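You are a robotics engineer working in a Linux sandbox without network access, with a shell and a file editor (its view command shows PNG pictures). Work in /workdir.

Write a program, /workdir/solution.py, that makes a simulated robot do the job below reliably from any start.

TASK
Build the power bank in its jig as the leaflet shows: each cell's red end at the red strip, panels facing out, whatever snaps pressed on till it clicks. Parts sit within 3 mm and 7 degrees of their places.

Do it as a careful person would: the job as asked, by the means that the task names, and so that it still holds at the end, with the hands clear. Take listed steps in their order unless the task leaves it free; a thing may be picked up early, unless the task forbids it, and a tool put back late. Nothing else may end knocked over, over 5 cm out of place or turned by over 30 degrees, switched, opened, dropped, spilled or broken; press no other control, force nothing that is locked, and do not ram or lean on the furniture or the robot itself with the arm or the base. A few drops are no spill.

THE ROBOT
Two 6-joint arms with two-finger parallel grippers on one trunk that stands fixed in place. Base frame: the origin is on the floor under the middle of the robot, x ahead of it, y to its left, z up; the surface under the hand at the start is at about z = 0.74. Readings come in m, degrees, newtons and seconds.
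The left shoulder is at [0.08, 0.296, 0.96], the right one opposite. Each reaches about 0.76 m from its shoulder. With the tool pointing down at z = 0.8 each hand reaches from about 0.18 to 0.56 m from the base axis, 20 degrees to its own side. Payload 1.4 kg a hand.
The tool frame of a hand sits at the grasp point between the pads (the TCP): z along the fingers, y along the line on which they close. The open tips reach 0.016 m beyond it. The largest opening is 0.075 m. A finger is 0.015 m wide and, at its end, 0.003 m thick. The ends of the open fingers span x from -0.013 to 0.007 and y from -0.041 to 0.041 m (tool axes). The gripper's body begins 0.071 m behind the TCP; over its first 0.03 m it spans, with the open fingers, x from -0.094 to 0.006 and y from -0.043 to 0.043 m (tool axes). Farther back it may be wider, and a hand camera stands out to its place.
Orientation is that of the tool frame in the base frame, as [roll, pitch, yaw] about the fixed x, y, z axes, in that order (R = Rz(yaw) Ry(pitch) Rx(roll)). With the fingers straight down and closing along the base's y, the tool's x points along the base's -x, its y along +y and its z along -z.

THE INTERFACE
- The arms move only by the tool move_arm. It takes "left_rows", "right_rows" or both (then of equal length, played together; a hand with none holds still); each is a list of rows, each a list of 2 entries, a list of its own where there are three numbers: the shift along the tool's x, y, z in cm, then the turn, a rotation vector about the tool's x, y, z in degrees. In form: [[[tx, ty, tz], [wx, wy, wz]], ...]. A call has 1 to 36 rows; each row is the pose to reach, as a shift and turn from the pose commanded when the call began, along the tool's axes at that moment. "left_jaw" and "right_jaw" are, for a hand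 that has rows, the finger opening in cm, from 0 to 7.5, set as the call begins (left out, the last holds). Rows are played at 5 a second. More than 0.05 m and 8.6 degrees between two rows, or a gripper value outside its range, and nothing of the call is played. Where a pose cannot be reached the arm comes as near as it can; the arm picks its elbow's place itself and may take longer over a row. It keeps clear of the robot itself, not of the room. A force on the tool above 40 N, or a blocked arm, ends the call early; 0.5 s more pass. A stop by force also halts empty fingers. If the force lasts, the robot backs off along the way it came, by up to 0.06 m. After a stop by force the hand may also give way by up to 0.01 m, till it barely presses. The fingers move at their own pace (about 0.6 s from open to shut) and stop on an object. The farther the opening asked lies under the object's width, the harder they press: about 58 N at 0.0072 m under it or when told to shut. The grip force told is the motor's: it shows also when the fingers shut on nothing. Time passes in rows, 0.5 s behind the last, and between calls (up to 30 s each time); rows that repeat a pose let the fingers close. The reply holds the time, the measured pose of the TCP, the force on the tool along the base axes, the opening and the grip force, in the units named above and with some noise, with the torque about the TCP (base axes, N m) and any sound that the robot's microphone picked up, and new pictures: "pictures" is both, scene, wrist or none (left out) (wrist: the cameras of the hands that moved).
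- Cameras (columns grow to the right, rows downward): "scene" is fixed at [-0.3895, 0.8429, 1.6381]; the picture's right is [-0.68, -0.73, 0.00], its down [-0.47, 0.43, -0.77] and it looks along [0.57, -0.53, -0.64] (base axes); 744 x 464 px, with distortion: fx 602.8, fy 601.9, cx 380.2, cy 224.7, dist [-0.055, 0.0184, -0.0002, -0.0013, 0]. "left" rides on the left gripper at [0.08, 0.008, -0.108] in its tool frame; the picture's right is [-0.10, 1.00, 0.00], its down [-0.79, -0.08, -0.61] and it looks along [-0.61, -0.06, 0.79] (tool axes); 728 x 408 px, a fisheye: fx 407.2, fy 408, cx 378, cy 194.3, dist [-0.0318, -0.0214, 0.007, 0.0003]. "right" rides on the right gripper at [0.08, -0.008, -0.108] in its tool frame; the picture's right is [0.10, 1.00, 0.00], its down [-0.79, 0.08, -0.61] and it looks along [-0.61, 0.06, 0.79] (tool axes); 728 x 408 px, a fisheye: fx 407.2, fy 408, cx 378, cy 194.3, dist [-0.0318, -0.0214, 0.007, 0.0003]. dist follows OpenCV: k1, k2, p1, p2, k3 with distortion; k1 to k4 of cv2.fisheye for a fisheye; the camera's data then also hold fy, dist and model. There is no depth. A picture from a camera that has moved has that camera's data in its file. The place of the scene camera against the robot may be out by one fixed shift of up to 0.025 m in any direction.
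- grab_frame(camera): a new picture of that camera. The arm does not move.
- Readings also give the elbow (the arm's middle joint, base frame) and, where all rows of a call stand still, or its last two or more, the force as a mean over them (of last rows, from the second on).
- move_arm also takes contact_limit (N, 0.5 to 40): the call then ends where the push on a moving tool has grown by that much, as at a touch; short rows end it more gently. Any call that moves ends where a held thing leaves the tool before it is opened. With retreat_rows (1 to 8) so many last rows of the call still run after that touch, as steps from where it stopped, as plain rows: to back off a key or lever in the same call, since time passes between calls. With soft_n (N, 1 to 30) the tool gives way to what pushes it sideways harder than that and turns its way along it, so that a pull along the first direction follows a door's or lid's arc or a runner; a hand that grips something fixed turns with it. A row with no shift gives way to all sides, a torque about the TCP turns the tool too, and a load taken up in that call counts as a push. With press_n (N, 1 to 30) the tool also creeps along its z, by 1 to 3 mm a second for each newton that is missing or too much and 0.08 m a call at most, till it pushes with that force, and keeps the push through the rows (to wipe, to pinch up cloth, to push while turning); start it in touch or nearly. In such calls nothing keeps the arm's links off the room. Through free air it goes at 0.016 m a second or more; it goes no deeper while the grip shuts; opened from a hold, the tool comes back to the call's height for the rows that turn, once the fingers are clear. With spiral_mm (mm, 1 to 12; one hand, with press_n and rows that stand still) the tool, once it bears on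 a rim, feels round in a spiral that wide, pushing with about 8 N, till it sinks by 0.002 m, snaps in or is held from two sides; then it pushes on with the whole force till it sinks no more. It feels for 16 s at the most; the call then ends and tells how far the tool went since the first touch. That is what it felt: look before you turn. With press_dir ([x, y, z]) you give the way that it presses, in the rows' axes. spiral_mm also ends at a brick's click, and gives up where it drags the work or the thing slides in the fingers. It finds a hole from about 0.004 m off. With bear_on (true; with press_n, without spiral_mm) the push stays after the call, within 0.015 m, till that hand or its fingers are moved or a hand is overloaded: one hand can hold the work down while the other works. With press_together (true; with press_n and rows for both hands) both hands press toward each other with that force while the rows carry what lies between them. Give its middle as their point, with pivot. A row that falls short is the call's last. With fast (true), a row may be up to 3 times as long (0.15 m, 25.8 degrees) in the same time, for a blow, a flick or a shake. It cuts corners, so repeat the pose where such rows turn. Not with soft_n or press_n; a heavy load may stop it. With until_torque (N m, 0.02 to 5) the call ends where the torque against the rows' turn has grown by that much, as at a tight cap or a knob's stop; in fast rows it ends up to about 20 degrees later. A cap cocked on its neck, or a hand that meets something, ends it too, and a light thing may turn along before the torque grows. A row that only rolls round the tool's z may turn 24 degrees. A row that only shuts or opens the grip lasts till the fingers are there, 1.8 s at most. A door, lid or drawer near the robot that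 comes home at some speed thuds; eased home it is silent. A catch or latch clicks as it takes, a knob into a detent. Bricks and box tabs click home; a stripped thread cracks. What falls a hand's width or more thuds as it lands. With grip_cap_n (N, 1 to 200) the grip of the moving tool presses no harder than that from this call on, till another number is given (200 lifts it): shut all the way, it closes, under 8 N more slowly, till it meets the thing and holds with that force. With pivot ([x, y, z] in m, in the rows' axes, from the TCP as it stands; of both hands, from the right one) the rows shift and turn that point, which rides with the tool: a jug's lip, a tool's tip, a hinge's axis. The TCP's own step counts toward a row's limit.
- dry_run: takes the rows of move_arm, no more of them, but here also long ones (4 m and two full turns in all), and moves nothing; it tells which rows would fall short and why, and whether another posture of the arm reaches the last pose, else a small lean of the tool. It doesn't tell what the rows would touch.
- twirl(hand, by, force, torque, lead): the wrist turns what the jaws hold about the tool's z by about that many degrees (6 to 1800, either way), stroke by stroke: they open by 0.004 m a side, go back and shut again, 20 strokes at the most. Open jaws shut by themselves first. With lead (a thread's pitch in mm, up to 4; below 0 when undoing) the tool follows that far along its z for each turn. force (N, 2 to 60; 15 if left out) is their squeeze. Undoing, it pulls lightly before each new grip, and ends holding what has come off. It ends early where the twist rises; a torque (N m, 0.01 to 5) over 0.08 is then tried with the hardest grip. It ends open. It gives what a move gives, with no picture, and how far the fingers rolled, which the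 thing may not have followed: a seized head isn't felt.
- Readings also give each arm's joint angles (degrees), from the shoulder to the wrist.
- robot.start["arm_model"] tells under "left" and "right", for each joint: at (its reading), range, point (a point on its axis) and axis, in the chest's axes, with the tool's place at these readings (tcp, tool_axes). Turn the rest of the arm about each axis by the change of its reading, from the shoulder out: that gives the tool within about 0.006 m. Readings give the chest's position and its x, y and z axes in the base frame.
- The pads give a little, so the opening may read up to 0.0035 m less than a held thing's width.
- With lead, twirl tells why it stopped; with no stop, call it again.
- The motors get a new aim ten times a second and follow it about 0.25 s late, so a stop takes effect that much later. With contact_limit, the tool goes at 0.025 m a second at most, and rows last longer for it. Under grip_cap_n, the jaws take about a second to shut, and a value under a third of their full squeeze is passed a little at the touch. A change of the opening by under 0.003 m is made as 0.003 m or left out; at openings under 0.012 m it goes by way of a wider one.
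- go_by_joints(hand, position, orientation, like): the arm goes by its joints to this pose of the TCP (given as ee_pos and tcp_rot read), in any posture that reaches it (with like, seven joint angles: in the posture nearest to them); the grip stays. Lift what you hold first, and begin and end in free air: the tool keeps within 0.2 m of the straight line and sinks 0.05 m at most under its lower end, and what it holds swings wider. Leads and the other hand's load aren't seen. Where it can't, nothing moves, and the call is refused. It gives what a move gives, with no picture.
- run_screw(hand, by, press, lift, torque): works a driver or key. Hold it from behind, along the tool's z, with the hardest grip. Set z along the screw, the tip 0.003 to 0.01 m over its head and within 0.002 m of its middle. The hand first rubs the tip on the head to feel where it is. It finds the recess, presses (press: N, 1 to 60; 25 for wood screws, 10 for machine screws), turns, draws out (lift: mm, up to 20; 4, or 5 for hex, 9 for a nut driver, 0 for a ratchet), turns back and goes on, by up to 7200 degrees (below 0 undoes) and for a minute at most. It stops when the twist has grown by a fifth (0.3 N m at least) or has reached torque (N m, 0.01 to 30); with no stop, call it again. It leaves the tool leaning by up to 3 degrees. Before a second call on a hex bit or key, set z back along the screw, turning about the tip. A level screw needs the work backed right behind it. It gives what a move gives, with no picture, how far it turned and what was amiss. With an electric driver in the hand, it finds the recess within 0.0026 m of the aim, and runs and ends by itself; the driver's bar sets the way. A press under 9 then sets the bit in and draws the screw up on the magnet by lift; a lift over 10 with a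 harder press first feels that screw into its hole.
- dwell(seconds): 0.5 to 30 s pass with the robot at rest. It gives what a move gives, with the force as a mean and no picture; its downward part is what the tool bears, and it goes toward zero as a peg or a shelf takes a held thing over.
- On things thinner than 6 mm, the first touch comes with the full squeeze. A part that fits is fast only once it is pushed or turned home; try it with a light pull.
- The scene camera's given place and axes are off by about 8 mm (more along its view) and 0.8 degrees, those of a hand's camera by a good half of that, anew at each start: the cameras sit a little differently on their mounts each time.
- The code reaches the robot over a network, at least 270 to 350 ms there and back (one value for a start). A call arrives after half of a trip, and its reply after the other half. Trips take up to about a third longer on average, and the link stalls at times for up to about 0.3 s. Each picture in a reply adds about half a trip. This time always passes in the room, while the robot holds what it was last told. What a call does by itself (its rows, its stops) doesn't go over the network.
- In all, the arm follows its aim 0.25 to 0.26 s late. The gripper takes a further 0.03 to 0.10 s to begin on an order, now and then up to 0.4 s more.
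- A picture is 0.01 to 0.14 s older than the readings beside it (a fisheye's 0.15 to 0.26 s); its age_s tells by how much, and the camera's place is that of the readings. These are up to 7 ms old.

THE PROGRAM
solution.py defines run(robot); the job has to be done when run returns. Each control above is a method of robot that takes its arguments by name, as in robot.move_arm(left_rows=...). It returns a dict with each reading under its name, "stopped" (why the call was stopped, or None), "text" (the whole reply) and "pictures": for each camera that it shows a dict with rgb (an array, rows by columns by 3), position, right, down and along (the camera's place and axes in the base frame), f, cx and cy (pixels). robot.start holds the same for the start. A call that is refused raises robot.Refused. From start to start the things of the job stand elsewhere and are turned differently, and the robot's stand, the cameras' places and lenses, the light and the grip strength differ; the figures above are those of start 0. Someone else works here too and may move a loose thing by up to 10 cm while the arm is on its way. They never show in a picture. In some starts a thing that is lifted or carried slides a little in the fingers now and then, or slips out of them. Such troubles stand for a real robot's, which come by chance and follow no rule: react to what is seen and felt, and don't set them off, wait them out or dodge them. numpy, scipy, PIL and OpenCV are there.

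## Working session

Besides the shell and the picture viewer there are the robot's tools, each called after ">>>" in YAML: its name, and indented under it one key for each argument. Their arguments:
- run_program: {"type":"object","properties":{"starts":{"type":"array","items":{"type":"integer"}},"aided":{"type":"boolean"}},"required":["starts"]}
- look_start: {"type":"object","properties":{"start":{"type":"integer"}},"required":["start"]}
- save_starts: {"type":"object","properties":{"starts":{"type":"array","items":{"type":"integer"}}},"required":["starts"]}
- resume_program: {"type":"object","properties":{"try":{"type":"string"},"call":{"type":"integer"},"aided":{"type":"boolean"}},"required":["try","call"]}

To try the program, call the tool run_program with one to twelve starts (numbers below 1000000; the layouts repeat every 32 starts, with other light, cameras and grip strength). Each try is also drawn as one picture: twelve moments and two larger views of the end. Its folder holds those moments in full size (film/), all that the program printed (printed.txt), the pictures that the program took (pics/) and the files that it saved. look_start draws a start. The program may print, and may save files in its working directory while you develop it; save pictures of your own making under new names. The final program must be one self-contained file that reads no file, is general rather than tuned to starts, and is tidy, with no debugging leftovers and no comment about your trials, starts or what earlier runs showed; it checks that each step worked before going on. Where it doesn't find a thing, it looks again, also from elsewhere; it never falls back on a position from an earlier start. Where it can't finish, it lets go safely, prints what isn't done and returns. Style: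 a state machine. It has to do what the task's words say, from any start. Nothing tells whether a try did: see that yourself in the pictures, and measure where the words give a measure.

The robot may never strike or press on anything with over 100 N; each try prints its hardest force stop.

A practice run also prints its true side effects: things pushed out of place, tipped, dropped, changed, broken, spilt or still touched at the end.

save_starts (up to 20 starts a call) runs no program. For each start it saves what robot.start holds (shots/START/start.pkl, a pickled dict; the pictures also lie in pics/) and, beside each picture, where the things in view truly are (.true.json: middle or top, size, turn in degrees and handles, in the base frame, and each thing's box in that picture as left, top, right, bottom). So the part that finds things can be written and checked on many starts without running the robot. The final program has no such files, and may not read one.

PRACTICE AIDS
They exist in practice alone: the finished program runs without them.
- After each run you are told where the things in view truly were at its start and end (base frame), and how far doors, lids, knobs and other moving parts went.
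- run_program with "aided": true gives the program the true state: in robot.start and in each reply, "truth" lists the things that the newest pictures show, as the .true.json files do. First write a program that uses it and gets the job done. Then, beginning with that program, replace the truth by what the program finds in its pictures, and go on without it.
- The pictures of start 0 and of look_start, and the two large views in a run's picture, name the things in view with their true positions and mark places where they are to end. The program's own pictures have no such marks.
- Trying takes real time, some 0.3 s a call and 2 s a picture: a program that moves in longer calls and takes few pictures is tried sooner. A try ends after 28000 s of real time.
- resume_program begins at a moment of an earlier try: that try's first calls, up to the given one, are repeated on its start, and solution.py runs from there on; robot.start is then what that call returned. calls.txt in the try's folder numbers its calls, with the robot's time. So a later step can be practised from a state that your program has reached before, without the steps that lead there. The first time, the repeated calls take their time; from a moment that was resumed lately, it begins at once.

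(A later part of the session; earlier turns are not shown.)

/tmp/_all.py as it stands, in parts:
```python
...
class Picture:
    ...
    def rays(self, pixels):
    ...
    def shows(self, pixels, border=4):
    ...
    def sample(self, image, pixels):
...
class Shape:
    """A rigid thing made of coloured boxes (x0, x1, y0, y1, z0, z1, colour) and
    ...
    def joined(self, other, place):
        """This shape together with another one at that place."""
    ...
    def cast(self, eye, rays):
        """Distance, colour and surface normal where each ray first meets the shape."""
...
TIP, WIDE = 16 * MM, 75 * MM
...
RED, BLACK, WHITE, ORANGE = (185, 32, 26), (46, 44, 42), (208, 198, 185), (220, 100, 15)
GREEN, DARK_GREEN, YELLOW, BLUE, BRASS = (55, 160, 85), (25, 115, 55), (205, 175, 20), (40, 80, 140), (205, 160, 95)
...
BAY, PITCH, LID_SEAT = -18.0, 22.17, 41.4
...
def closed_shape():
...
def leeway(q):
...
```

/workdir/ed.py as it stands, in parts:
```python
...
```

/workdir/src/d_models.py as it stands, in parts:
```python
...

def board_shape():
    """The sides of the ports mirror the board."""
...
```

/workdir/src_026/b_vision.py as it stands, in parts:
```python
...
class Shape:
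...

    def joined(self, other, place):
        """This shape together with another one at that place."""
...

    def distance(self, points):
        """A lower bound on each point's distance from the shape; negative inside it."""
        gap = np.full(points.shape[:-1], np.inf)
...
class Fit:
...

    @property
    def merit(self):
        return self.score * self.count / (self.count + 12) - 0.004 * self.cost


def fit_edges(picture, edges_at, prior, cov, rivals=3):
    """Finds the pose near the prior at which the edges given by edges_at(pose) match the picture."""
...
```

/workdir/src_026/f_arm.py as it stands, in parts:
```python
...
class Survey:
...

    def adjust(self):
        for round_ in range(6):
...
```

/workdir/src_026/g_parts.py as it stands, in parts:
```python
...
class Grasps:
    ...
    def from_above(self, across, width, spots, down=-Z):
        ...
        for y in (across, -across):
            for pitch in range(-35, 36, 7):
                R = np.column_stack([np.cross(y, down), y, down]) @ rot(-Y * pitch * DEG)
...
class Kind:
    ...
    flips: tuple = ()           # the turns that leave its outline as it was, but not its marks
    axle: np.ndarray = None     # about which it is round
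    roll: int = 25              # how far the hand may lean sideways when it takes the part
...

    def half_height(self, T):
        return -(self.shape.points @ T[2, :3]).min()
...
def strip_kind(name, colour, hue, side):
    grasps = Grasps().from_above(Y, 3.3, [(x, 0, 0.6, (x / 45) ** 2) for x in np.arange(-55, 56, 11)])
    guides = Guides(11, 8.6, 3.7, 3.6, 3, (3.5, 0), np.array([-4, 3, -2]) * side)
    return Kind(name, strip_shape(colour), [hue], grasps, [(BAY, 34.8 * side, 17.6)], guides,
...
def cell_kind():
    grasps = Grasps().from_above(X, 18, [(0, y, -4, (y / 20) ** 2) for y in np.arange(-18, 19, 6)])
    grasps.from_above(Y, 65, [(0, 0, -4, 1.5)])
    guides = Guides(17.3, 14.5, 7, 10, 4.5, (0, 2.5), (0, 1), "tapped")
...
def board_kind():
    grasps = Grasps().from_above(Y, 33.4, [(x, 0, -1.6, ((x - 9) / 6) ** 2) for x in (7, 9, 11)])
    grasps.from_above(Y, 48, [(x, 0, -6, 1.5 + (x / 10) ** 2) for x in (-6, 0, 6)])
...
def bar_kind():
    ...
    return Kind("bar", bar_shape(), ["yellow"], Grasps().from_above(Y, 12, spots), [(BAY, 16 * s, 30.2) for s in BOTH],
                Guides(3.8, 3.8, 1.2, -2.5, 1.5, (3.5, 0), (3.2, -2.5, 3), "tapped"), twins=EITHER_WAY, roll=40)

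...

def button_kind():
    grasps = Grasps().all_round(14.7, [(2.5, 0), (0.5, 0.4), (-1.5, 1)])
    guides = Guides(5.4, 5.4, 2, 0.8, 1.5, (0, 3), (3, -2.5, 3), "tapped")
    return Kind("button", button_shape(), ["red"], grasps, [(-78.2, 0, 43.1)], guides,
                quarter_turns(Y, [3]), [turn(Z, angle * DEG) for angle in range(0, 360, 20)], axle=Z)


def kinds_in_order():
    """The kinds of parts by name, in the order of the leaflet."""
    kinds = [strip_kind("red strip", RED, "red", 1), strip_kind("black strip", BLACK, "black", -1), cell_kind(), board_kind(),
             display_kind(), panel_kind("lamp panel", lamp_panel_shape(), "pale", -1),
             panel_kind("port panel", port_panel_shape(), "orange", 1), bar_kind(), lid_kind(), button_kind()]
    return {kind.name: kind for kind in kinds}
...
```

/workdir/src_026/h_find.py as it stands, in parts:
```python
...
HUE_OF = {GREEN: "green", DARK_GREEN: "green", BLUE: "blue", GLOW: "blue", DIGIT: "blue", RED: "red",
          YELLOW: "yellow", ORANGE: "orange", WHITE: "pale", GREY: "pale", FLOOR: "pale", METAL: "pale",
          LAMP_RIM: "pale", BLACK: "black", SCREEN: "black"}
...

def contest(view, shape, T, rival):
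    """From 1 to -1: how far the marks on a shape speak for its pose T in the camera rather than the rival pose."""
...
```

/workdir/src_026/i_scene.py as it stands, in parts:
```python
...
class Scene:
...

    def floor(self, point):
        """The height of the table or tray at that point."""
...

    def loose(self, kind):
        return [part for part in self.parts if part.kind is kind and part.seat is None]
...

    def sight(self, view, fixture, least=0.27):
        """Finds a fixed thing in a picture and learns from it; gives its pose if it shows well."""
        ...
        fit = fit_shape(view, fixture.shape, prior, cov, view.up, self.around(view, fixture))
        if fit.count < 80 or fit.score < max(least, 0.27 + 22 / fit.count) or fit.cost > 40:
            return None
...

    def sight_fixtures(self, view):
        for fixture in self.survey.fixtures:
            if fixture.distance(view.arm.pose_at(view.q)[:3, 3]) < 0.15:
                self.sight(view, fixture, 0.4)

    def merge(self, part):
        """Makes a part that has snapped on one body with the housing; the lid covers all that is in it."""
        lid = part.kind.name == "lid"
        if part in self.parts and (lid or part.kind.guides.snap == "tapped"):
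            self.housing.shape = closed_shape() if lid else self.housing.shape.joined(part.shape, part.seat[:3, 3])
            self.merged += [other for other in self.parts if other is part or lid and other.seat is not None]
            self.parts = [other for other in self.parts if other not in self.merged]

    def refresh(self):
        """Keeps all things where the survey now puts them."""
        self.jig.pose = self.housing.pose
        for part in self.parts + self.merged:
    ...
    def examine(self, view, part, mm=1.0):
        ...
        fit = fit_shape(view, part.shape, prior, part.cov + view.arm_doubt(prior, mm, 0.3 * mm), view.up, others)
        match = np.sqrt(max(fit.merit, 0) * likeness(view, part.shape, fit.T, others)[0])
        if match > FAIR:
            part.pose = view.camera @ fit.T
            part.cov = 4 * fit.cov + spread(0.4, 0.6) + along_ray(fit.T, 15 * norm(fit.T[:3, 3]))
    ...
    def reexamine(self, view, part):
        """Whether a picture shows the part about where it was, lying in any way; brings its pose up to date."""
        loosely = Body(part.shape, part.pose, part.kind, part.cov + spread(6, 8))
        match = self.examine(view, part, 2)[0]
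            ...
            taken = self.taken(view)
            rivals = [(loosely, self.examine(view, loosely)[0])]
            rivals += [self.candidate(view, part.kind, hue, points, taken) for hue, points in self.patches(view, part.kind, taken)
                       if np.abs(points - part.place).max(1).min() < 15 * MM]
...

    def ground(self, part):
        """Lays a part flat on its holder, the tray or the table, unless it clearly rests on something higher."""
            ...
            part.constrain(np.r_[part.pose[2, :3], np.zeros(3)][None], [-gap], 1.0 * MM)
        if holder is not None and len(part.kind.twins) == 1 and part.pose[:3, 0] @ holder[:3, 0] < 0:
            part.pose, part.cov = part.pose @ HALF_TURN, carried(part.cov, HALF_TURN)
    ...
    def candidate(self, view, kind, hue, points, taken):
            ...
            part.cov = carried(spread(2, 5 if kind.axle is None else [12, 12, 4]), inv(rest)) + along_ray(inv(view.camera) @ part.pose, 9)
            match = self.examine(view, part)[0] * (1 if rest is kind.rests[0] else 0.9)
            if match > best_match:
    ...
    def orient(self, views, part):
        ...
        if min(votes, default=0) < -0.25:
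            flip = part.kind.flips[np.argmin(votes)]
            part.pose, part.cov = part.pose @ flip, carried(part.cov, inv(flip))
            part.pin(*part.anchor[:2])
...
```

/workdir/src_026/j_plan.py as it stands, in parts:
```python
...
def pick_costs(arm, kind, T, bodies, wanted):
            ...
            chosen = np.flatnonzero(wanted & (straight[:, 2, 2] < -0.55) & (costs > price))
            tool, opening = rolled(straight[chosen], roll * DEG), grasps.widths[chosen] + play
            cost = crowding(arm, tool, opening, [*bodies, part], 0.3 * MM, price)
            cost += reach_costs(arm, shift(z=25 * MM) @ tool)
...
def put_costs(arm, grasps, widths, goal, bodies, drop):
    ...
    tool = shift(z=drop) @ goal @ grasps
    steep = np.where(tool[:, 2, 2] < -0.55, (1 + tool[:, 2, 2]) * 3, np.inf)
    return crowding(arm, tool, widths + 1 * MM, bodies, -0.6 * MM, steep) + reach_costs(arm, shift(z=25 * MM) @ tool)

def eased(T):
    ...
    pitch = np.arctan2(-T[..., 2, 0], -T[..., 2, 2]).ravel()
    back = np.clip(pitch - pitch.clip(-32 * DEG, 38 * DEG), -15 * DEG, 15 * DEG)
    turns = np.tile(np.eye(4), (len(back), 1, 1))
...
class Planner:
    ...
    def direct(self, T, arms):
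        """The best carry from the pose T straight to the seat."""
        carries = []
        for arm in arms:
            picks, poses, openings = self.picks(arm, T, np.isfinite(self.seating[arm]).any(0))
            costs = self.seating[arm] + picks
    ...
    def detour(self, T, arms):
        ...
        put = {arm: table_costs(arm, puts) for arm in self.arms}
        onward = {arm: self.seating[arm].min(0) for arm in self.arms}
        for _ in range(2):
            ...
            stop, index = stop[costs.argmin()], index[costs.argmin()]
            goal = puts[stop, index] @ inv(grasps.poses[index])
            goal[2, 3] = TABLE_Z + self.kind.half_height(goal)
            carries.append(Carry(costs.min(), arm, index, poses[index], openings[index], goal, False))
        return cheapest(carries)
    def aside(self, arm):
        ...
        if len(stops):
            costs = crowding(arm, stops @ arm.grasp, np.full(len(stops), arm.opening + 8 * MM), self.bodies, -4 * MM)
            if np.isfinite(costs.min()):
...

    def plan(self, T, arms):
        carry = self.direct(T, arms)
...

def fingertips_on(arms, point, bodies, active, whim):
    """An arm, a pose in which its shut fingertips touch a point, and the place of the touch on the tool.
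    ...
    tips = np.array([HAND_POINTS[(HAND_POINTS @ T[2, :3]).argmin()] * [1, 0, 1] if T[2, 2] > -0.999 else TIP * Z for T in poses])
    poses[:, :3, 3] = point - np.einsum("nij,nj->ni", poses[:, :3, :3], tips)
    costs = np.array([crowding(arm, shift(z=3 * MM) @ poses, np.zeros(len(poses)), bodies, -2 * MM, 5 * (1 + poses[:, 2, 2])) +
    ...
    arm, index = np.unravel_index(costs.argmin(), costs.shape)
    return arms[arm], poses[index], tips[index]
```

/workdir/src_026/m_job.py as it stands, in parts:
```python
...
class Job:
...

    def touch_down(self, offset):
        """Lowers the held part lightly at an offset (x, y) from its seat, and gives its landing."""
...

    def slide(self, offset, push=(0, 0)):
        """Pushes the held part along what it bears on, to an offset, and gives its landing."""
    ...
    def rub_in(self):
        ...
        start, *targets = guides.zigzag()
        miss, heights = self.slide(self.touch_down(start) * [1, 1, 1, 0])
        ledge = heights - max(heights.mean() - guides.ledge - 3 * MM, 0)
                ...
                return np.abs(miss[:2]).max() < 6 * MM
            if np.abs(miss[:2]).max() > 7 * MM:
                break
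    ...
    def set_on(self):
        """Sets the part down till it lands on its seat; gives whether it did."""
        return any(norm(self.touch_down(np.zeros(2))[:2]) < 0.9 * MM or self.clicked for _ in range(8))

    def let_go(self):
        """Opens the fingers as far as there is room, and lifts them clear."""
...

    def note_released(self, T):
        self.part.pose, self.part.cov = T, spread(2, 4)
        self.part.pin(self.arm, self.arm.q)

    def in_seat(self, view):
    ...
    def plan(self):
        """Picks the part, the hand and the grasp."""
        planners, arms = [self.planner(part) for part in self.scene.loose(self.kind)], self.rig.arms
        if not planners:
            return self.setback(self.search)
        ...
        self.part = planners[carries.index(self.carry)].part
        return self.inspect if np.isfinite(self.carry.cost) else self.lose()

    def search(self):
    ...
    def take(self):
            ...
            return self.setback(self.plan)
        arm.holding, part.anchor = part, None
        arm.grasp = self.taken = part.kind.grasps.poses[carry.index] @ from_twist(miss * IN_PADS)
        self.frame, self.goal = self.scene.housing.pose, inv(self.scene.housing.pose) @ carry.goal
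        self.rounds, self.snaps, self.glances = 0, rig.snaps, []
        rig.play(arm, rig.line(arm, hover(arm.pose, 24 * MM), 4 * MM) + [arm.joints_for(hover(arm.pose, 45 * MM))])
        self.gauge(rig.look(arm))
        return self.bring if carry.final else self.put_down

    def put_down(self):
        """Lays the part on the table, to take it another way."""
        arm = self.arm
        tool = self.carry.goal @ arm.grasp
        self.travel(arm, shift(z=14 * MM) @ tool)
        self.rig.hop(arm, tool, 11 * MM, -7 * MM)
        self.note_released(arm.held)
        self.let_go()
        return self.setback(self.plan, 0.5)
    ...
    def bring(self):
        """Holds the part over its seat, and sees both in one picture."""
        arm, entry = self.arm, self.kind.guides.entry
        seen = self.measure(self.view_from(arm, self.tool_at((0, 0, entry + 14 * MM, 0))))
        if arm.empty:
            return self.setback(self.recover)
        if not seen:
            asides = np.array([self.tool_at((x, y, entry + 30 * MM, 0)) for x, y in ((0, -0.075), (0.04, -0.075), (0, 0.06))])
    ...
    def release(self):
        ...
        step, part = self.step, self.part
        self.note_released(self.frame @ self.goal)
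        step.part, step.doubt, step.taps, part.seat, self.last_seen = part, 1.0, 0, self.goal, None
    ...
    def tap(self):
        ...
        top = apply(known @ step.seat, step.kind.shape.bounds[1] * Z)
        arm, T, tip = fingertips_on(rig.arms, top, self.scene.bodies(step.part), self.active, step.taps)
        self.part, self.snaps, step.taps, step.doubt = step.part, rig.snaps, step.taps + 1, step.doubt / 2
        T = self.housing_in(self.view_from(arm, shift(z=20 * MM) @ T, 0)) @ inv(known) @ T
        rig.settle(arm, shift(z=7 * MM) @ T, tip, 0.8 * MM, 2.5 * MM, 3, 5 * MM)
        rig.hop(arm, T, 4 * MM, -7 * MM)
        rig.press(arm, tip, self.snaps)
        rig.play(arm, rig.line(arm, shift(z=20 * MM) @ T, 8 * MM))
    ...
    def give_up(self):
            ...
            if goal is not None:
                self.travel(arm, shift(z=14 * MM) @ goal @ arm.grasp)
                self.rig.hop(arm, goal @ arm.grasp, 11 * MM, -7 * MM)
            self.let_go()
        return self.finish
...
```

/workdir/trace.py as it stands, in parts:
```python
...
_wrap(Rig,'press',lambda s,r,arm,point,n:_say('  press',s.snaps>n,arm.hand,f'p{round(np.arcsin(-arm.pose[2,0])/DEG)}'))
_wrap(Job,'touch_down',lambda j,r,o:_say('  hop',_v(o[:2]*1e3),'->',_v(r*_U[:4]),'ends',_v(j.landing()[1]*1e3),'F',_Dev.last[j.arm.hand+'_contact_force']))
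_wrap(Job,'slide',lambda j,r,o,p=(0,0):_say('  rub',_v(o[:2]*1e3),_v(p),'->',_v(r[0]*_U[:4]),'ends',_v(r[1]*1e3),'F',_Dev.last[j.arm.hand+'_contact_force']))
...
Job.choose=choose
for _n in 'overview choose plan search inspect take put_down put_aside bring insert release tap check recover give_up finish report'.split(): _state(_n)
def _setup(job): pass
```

```bash
cd /workdir && cat > /tmp/e1.py <<'E'
from ed import *
# ---- parts
sub('g_parts','for pitch in range(-35, 36, 7):','for pitch in range(-35, 43, 7):')
sub('g_parts','np.array([-4, 3, -2]) * side','np.array([-3.5, 3, -8]) * side')
sub('g_parts',"grasps.from_above(Y, 65, [(0, 0, -4, 1.5)])","grasps.from_above(Y, 65, [(0, 0, -3, 3)])")
sub('g_parts',"[(x, 0, -1.6, ((x - 9) / 6) ** 2) for x in (7, 9, 11)]","[(x, 0, -0.8, ((x - 9) / 6) ** 2) for x in (7, 9, 11)]")
sub('g_parts',"(3.5, 0), (3.2, -2.5, 3), \"tapped\")","(3.5, 0), (4, -2.5, 3), \"tapped\")")
cut('g_parts','def button_kind():','def kinds_in_order','''def button_kind():
    grasps = Grasps().all_round(14.7, [(2.5, 0.6), (0.5, 1.2), (-1.5, 2)])
    grasps.from_above(Y, 14.7, [(0, 0, -3.7, 0), (0, 0, -2.5, 0.3)])
    for down in X, -X:
        grasps.from_above(Y, 14.7, [(5 * down[0], 0, z, 0.3 + (z / 4) ** 2) for z in (0, 2, 3.5)], down)
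    guides = Guides(5.4, 5.4, 2, 1.5, 1.5, (0, 3), (4.5, -2.5, 3), "tapped")
    spins = [turn(Z, angle * DEG) for angle in range(0, 360, 20)]
    return Kind("button", button_shape(), ["red"], grasps, [(-78.2, 0, 43.1)], guides, quarter_turns(Y, [3, 2]), spins,
                [turn(Y, np.pi)], [np.eye(4)] + [spin @ turn(Y, np.pi / 2) for spin in spins[:9]], Z)


''')
sub('g_parts',"    axle: np.ndarray = None ","    guises: tuple = ()          # the ways of lying that look much alike from one side\n    axle: np.ndarray = None ")
sub('g_parts','''    def half_height(self, T):''','''    def likelihood(self, T):
        """A part is likeliest to stand upright, and least likely to lie upside down."""
        return 0.9 + 0.1 * T[2, 2] if len(self.rests) > 1 else 1.0

    def half_height(self, T):''')
sub('g_parts','''    def distance(self, points):
        return self.shape.distance(apply(inv(self.pose), points))''','''    @property
    def top(self):
        return np.r_[self.place[:2], apply(self.pose, self.shape.points)[:, 2].max()]

    def distance(self, points):
        return self.shape.distance(apply(inv(self.pose), points))''')
# ---- marks
cut('h_find','def contest(view, shape, T, rival):',None,'''def hollowness(view, shape, T):
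    """Above zero where the picture is darker than round about at the shape's bore, below zero where it is not."""
    pixels = pixels_over(view, shape, T)
    _, colour, normal = shape.cast(inv(T)[:3, 3], view.rays(pixels) @ T[:3, :3])
    bore, red = (colour == BORE).all(1), view.sample(view.rgb, pixels[None])[0, :, 0] + 4.0
    rim = (normal[:, 2] < -0.9) & ~bore
    return np.clip(np.log(np.median(red[rim]) / np.median(red[bore])) - 0.2, -0.2, 0.3) if bore.sum() > 50 else 0.0


def contest(view, shape, T, rival):
    """From 1 to -1: how far the marks on a shape speak for its pose T in the camera rather than the rival pose."""
    pixels = pixels_over(view, shape, T)
    hues = np.array([painted(view, shape, at, pixels)[0] for at in (T, rival)])
    marks = (hues > 0) & (hues != HUES.index("pale")) & (hues[0] != hues[1]) & view.shows(pixels)
    votes = (np.where(hues == hues_at(view, pixels), 1, -1) * marks).sum(1)
    bores = 2 * (hollowness(view, shape, T) - hollowness(view, shape, rival))
    return bores + (votes[0] - votes[1]) / (marks.sum() + 100 * len(pixels) / np.ptp(pixels, axis=0).prod())
''')
sub('h_find','YELLOW: "yellow", ORANGE','BORE: "red", YELLOW: "yellow", ORANGE')
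# ---- scene
cut('i_scene','    def floor(self, point):','    def loose(','''    def gaps(self, points):
        """How high each point is over the table or a tray."""
        under = points * [1, 1, 0] + (TABLE_Z + 4 * MM) * Z
        return points[..., 2] - TABLE_Z - 8 * MM * sum(tray.distance(under) < -1.5 * MM for tray in self.trays)

''')
sub('i_scene','max(least, 0.27 + 22 / fit.count)','max(least, 0.2 + 22 / fit.count)')
sub('i_scene','def sight(self, view, fixture, least=0.27):','def sight(self, view, fixture, least=0.0):')
cut('i_scene','    def sight_fixtures(','    def merge(','''    def sight_fixtures(self, view):
        for fixture in self.survey.fixtures:
            near = fixture.distance(view.arm.pose_at(view.q)[:3, 3]) < 0.15
            if near and self.sight(view, fixture, 0.4) is None and fixture in self.trays:
                self.follow(view, fixture)

    def follow(self, view, tray):
        """Finds a tray again if it has been pushed."""
        prior = inv(view.camera) @ tray.pose
        fit = fit_shape(view, tray.shape, prior, spread([15, 15, 2], [0.6, 0.6, 4]), view.up, self.around(view, tray))
        if fit.count > 250 and fit.score > 0.5 and norm((fit.T - prior)[:3, 3]) > 6 * MM:
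            self.survey.forget(tray)
            self.survey.learn(view, tray, fit)
            self.refresh()

''')
sub('i_scene','''            self.housing.shape = closed_shape() if lid else self.housing.shape.joined(part.shape, part.seat[:3, 3])
''','''            shape = part.shape.joined(gloom_shape()) if part.kind.name == "cell" else part.shape
            self.housing.shape = closed_shape() if lid else self.housing.shape.joined(shape, part.seat[:3, 3])
''')
sub('b_vision','def joined(self, other, place):','def joined(self, other, place=0 * X):')
sub('d_models','def board_shape():','''def gloom_shape():
    """The shadow on the ribs round a cell in its bay."""
    return Shape([(-PITCH / 2 - 1.3, PITCH / 2 + 1.3, -32.5, 32.5, -0.4, -0.35, BLACK)])


def board_shape():''')
sub('i_scene','''        match = np.sqrt(max(fit.merit, 0) * likeness(view, part.shape, fit.T, others)[0])
''','''        match = np.sqrt(max(fit.merit, 0) * likeness(view, part.shape, fit.T, others)[0])
        match *= part.kind.likelihood(view.camera @ fit.T) + 0.5 * hollowness(view, part.shape, fit.T)
''')
sub('i_scene',"match = self.examine(view, part)[0] * (1 if rest is kind.rests[0] else 0.9)","match = self.examine(view, part)[0]")
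sub('i_scene','''            rivals = [(loosely, self.examine(view, loosely)[0])]
''','''            rivals += [Body(part.shape, shift(*part.place) @ guise, part.kind, spread(3, 10)) for guise in part.kind.guises]
            rivals = [(rival, self.examine(view, rival)[0]) for rival in rivals]
''')
sub('i_scene',"        loosely = Body(part.shape, part.pose, part.kind, part.cov + spread(6, 8))","        rivals = [Body(part.shape, part.pose, part.kind, part.cov + spread(6, 8))]")
cut('i_scene','    def ground(self, part):','        if holder is not None and len(part.kind.twins)','''    def rise(self, part):
        """How much higher than its pose a part likeliest lies; None where it clearly rests on another thing."""
        lifts, lean = np.arange(-15, 30) * MM, part.pose[:3, :3] @ part.cov[:3, :3] @ part.pose[2, :3]
        points = apply(part.pose, part.shape.points[::2]) + np.outer(lifts, lean / lean[2])[:, None]
        gaps = self.gaps(points).min(1)
        best = np.argmin((gaps / (1.2 * MM)).clip(None, 3) ** 2 + lifts ** 2 / lean[2])
        return lifts[best] - gaps[best] if gaps[best] < 3.6 * MM else None

    def ground(self, part):
        """Lays a part on its holder, the tray or the table."""
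        holder, up = self.holder(part), part.pose[2, :3]
        flat = max((rest[2, :3] for rest in part.kind.rests), key=lambda axis: axis @ up)
        if holder is not None or angle_between(flat, up) < part.kind.levels:
            part.constrain(np.c_[np.zeros((3, 3)), skew(up)], flat - up, 0.2 * DEG)
        rise = self.rise(part) if holder is None else holder[2, 3] - part.place[2]
        if rise is not None:
            part.constrain(np.r_[part.pose[2, :3], np.zeros(3)][None], [rise], 1.0 * MM)
''')
sub('i_scene','''            flip = part.kind.flips[np.argmin(votes)]
''','''            flip = part.kind.flips[np.argmin([vote - part.kind.likelihood(part.pose @ flip)
                                              for vote, flip in zip(votes, part.kind.flips)])]
''')
sub('f_arm','''    def adjust(self):''','''    def forget(self, fixture):
        self.sightings = [s for s in self.sightings if s.fixture is not fixture]

    def adjust(self):''')
# ---- planning
sub('j_plan','grasps.widths[chosen] + play\n','np.minimum(grasps.widths[chosen] + play, WIDE)\n')
sub('j_plan','''    steep = np.where(tool[:, 2, 2] < -0.55, (1 + tool[:, 2, 2]) * 3, np.inf)
''','''    lean = np.arccos(-tool[:, 2, 2].clip(-1, 1)) / DEG
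    steep = np.where(lean < 57, (lean / 47) ** 2 + (np.maximum(lean - 31, 0) / 9) ** 2, np.inf)
''')
sub('j_plan','-15 * DEG, 15 * DEG)','-22 * DEG, 22 * DEG)')
sub('j_plan','''        """The best carry from the pose T straight to the seat."""
        carries = []
        for arm in arms:
''','''        """The best carry from the pose T straight to the seat; a part that can be stood upright first has to be."""
        carries, tumbled = [], self.kind.stands and len(self.kind.rests) > 1 and T[2, 2] < 0.7
        for arm in () if tumbled else arms:
''')
cut('j_plan','        onward = {arm: self.seating[arm].min(0) for arm in self.arms}','        carries = []\n        for arm in arms:\n            picks, poses, openings = self.picks(arm, T, np.isfinite(put','''        worth = np.min([(take[arm] + self.seating[arm].min(0)).min(1) for arm in self.arms], 0) + DETOUR
        worth[stops[:, 2, 2] < 0.7] = np.inf
        twice = np.min([(take[arm] + (put[arm] + worth[:, None]).min(0)).min(1) for arm in self.arms], 0) + DETOUR
        worth = np.minimum(worth, twice)[:, None]
''')
sub('j_plan','''            goal = puts[stop, index] @ inv(grasps.poses[index])
            goal[2, 3] = TABLE_Z + self.kind.half_height(goal)
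            carries.append(Carry(costs.min(), arm, index, poses[index], openings[index], goal, False))''','''            carries.append(Carry(costs.min(), arm, index, poses[index], openings[index], stops[stop], False))''')
sub('j_plan','crowding(arm, stops @ arm.grasp, np.full','crowding(arm, eased(stops @ arm.grasp), np.full')
sub('j_plan','''    def plan(self, T, arms):''','''    def drag(self, way):
        """The shifts by which the part can be dragged that way over the table, step by step."""
        shifts = np.outer(np.arange(1, 8) * 12 * MM, way)
        points = apply(self.part.pose, self.kind.shape.points) + shifts[:, None]
        room = np.min([body.distance(points).min(1) for body in self.bodies], 0)
        return shifts[np.minimum.accumulate(room) > min(room[0] - MM, 12 * MM)]

    def plan(self, T, arms):''')
cut('j_plan','def fingertips_on(','    poses[:, :3, 3] = point','''def fingertips_on(arms, point, bodies, active, whim, rolls=(0,)):
    """An arm, a pose in which its shut fingertips touch a point, the place of the touch on the tool, and the cost.
    The pose is near the present one of the active arm, or chosen more at random the greater the whim."""
    poses = np.array([pose(pointing(*angles)) for angles in product(range(-120, 121, 10), range(0, 41, 5), rolls)])
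    tips = np.array([HAND_POINTS[heights < heights.min() + 0.3 * MM].mean(0) for heights in poses[:, 2, :3] @ HAND_POINTS.T])
''')
sub('j_plan','return arms[arm], poses[index], tips[index]','return arms[arm], poses[index], tips[index], costs.min()')
# ---- job
cut('m_job','    def touch_down(self, offset):','    def slide(','''    def touch_down(self, offset, within, tries):
        """Lowers the held part lightly till it lands near an offset (x, y) from its seat, and gives its landing."""
        arm, guides = self.arm, self.kind.guides
        for _ in range(tries):
            self.rig.hop(arm, self.tool_at(np.r_[offset, 0, 0]), guides.entry + 7 * MM, guides.ledge - 8 * MM)
            miss = self.landing()[0]
            arm.bias = arm.bias + 0.5 * self.frame[:3, :2] @ (offset - miss[:2])
            if norm(offset - miss[:2]) < within or self.clicked:
                break
        return miss

''')
sub('m_job','self.slide(self.touch_down(start) * [1, 1, 1, 0])','self.slide(self.touch_down(start, 2.4 * MM, 3) * [1, 1, 1, 0])')
sub('m_job','if np.abs(miss[:2]).max() > 7 * MM:','if np.abs(miss[:2]).max() > 9 * MM:')
sub('m_job','return any(norm(self.touch_down(np.zeros(2))[:2]) < 0.9 * MM or self.clicked for _ in range(8))','return norm(self.touch_down(np.zeros(2), 0.9 * MM, 8)[:2]) < 0.9 * MM or self.clicked')
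sub('m_job','''    def let_go(self):''','''    def lay_down(self, goal):
        """Sets the held part on the table, so that it comes to rest at the goal."""
        arm = self.active
        tool = eased(goal @ arm.grasp)
        tool[2, 3] += TABLE_Z - apply(tool @ inv(arm.grasp), self.part.shape.points)[:, 2].min()
        self.travel(arm, shift(z=14 * MM) @ tool)
        self.rig.hop(arm, tool, 11 * MM, -7 * MM)
        self.note_released(goal)

    def touch(self, arm, T, tip):
        """Sets the shut fingertips lightly on what lies under them at the pose T."""
        self.rig.settle(arm, shift(z=7 * MM) @ T, tip, 0.8 * MM, 2.5 * MM, 3, 5 * MM)
        self.rig.hop(arm, T, 4 * MM, -7 * MM)

    def let_go(self):''')
sub('m_job','''        arm = self.arm
        tool = self.carry.goal @ arm.grasp
        self.travel(arm, shift(z=14 * MM) @ tool)
        self.rig.hop(arm, tool, 11 * MM, -7 * MM)
        self.note_released(arm.held)
''','''        self.lay_down(self.carry.goal)
''')
sub('m_job','''                self.travel(arm, shift(z=14 * MM) @ goal @ arm.grasp)
                self.rig.hop(arm, goal @ arm.grasp, 11 * MM, -7 * MM)
''','''                self.lay_down(goal)
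''')
sub('m_job','''        rig.settle(arm, shift(z=7 * MM) @ T, tip, 0.8 * MM, 2.5 * MM, 3, 5 * MM)
        rig.hop(arm, T, 4 * MM, -7 * MM)
        rig.press''','''        self.touch(arm, T, tip)
        rig.press''')
sub('m_job','arm, T, tip = fingertips_on(','arm, T, tip, _ = fingertips_on(')
sub('m_job','''        """Picks the part, the hand and the grasp."""
''','''        """Picks the part, the hand and the grasp."""
        self.scene.refresh()
''')
sub('m_job','''        return self.inspect if np.isfinite(self.carry.cost) else self.lose()
''','''        return self.inspect if np.isfinite(self.carry.cost) else self.draw_near

    def draw_near(self):
        """Drags a part that no grasp reaches toward the robot, with the fingertips on its top."""
        rig, scene, part = self.rig, self.scene, self.part
        known = part.top
        arm, T, tip, cost = fingertips_on(rig.arms, known, scene.bodies(part), None, int(self.step.setbacks), range(-56, 57, 14))
        if not (np.isfinite(cost) and scene.reexamine(self.view_from(arm, hover(T, 30 * MM), WIDE), part)):
            return self.lose()
        if np.isfinite(self.planner(part).plan(part.pose, rig.arms).cost):
            return self.setback(self.plan, 0.5)
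        T, way = shift(*part.top - known) @ T, unit((0.4 * X - known) * [1, 1, 0])
        self.travel(arm, hover(T, 20 * MM), 0)
        self.touch(arm, T, tip)
        start = arm.pose
        for step in self.planner(part).drag(way):
            rig.rub(arm, shift(*step) @ start, tip, 3, 1.5 * way)
        self.note_pose(arm, shift(*(arm.pose - start)[:2, 3]) @ part.pose)
        rig.play(arm, rig.line(arm, shift(z=20 * MM) @ arm.pose, 8 * MM))
        return self.setback(self.plan)
''')
sub('m_job','''    def note_released(self, T):
        self.part.pose, self.part.cov = T, spread(2, 4)
        self.part.pin(self.arm, self.arm.q)
''','''    def leave_at(self, T):
        """Notes where the active hand leaves the part."""
        self.part.pose, self.part.cov = T, spread(2, 4)
        self.part.pin(self.active, self.active.q)
''')
sub('m_job','self.note_pose(arm, ','self.leave_at(')
sub('m_job','self.note_released(goal)','self.leave_at(goal)')
sub('m_job','self.note_released(self.frame','self.leave_at(self.frame')
sub('m_job','''        arm.holding, part.anchor = part, None
        arm.grasp = self.taken = part.kind.grasps.poses[carry.index] @ from_twist(miss * IN_PADS)
''','''        arm.holding, part.anchor, askew = part, None, inv(part.pose) @ arm.pose
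        arm.grasp = self.taken = part.kind.grasps.poses[carry.index] @ from_twist(miss * IN_PADS)
''')
sub('m_job','''        self.gauge(rig.look(arm))
        return self.bring if carry.final else self.put_down
''','''        view = rig.look(arm)
        if arm.opening > part.kind.grasps.widths[carry.index] + 1 * MM:
            arm.grasp = askew
            return self.setback(self.put_aside, 0.5)
        self.gauge(view)
        return self.bring if carry.final else self.put_down
''')
sub('m_job','''        arm, entry = self.arm, self.kind.guides.entry
''','''        arm, entry = self.arm, self.kind.guides.entry
        if self.kind.stands and self.rounds == 0 and arm.leeway(self.tool_at((0, 0, entry + 6 * MM, 0))) < 0:
            self.rounds += 1
            return self.setback(self.put_aside)
''')
E
PYTHONPATH=/workdir python3 /tmp/e1.py && sed -i "s/for _n in 'overview choose plan search/for _n in 'overview choose plan draw_near search/; s/lambda j,r,o:_say('  hop'/lambda j,r,o,*a:_say('  hop'/" trace.py && python3 build.py && cat src/a_geom.py | sed -n 1,30p && grep -n "def shift" -A3 src/a_geom.py
```

```text
from contextlib import suppress
from dataclasses import dataclass
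from itertools import product

import cv2
import numpy as np
from scipy.linalg import block_diag
from scipy.spatial import ConvexHull
from scipy.spatial.transform import Rotation

MM = 0.001
DEG = np.pi / 180
TABLE_Z = 0.74
X, Y, Z = np.eye(3)


# ---------------------------------------------------------------- rigid motions

def rot(vector):
    return cv2.Rodrigues(np.asarray(vector, float))[0]


def rotvec(R):
    return Rotation.from_matrix(R).as_rotvec()


def pose(R=None, p=(0, 0, 0)):
    T = np.eye(4)
    if R is not None:
        T[:3, :3] = R
35:def shift(x=0.0, y=0.0, z=0.0):
36-    return pose(None, (x, y, z))
37-
38-
```

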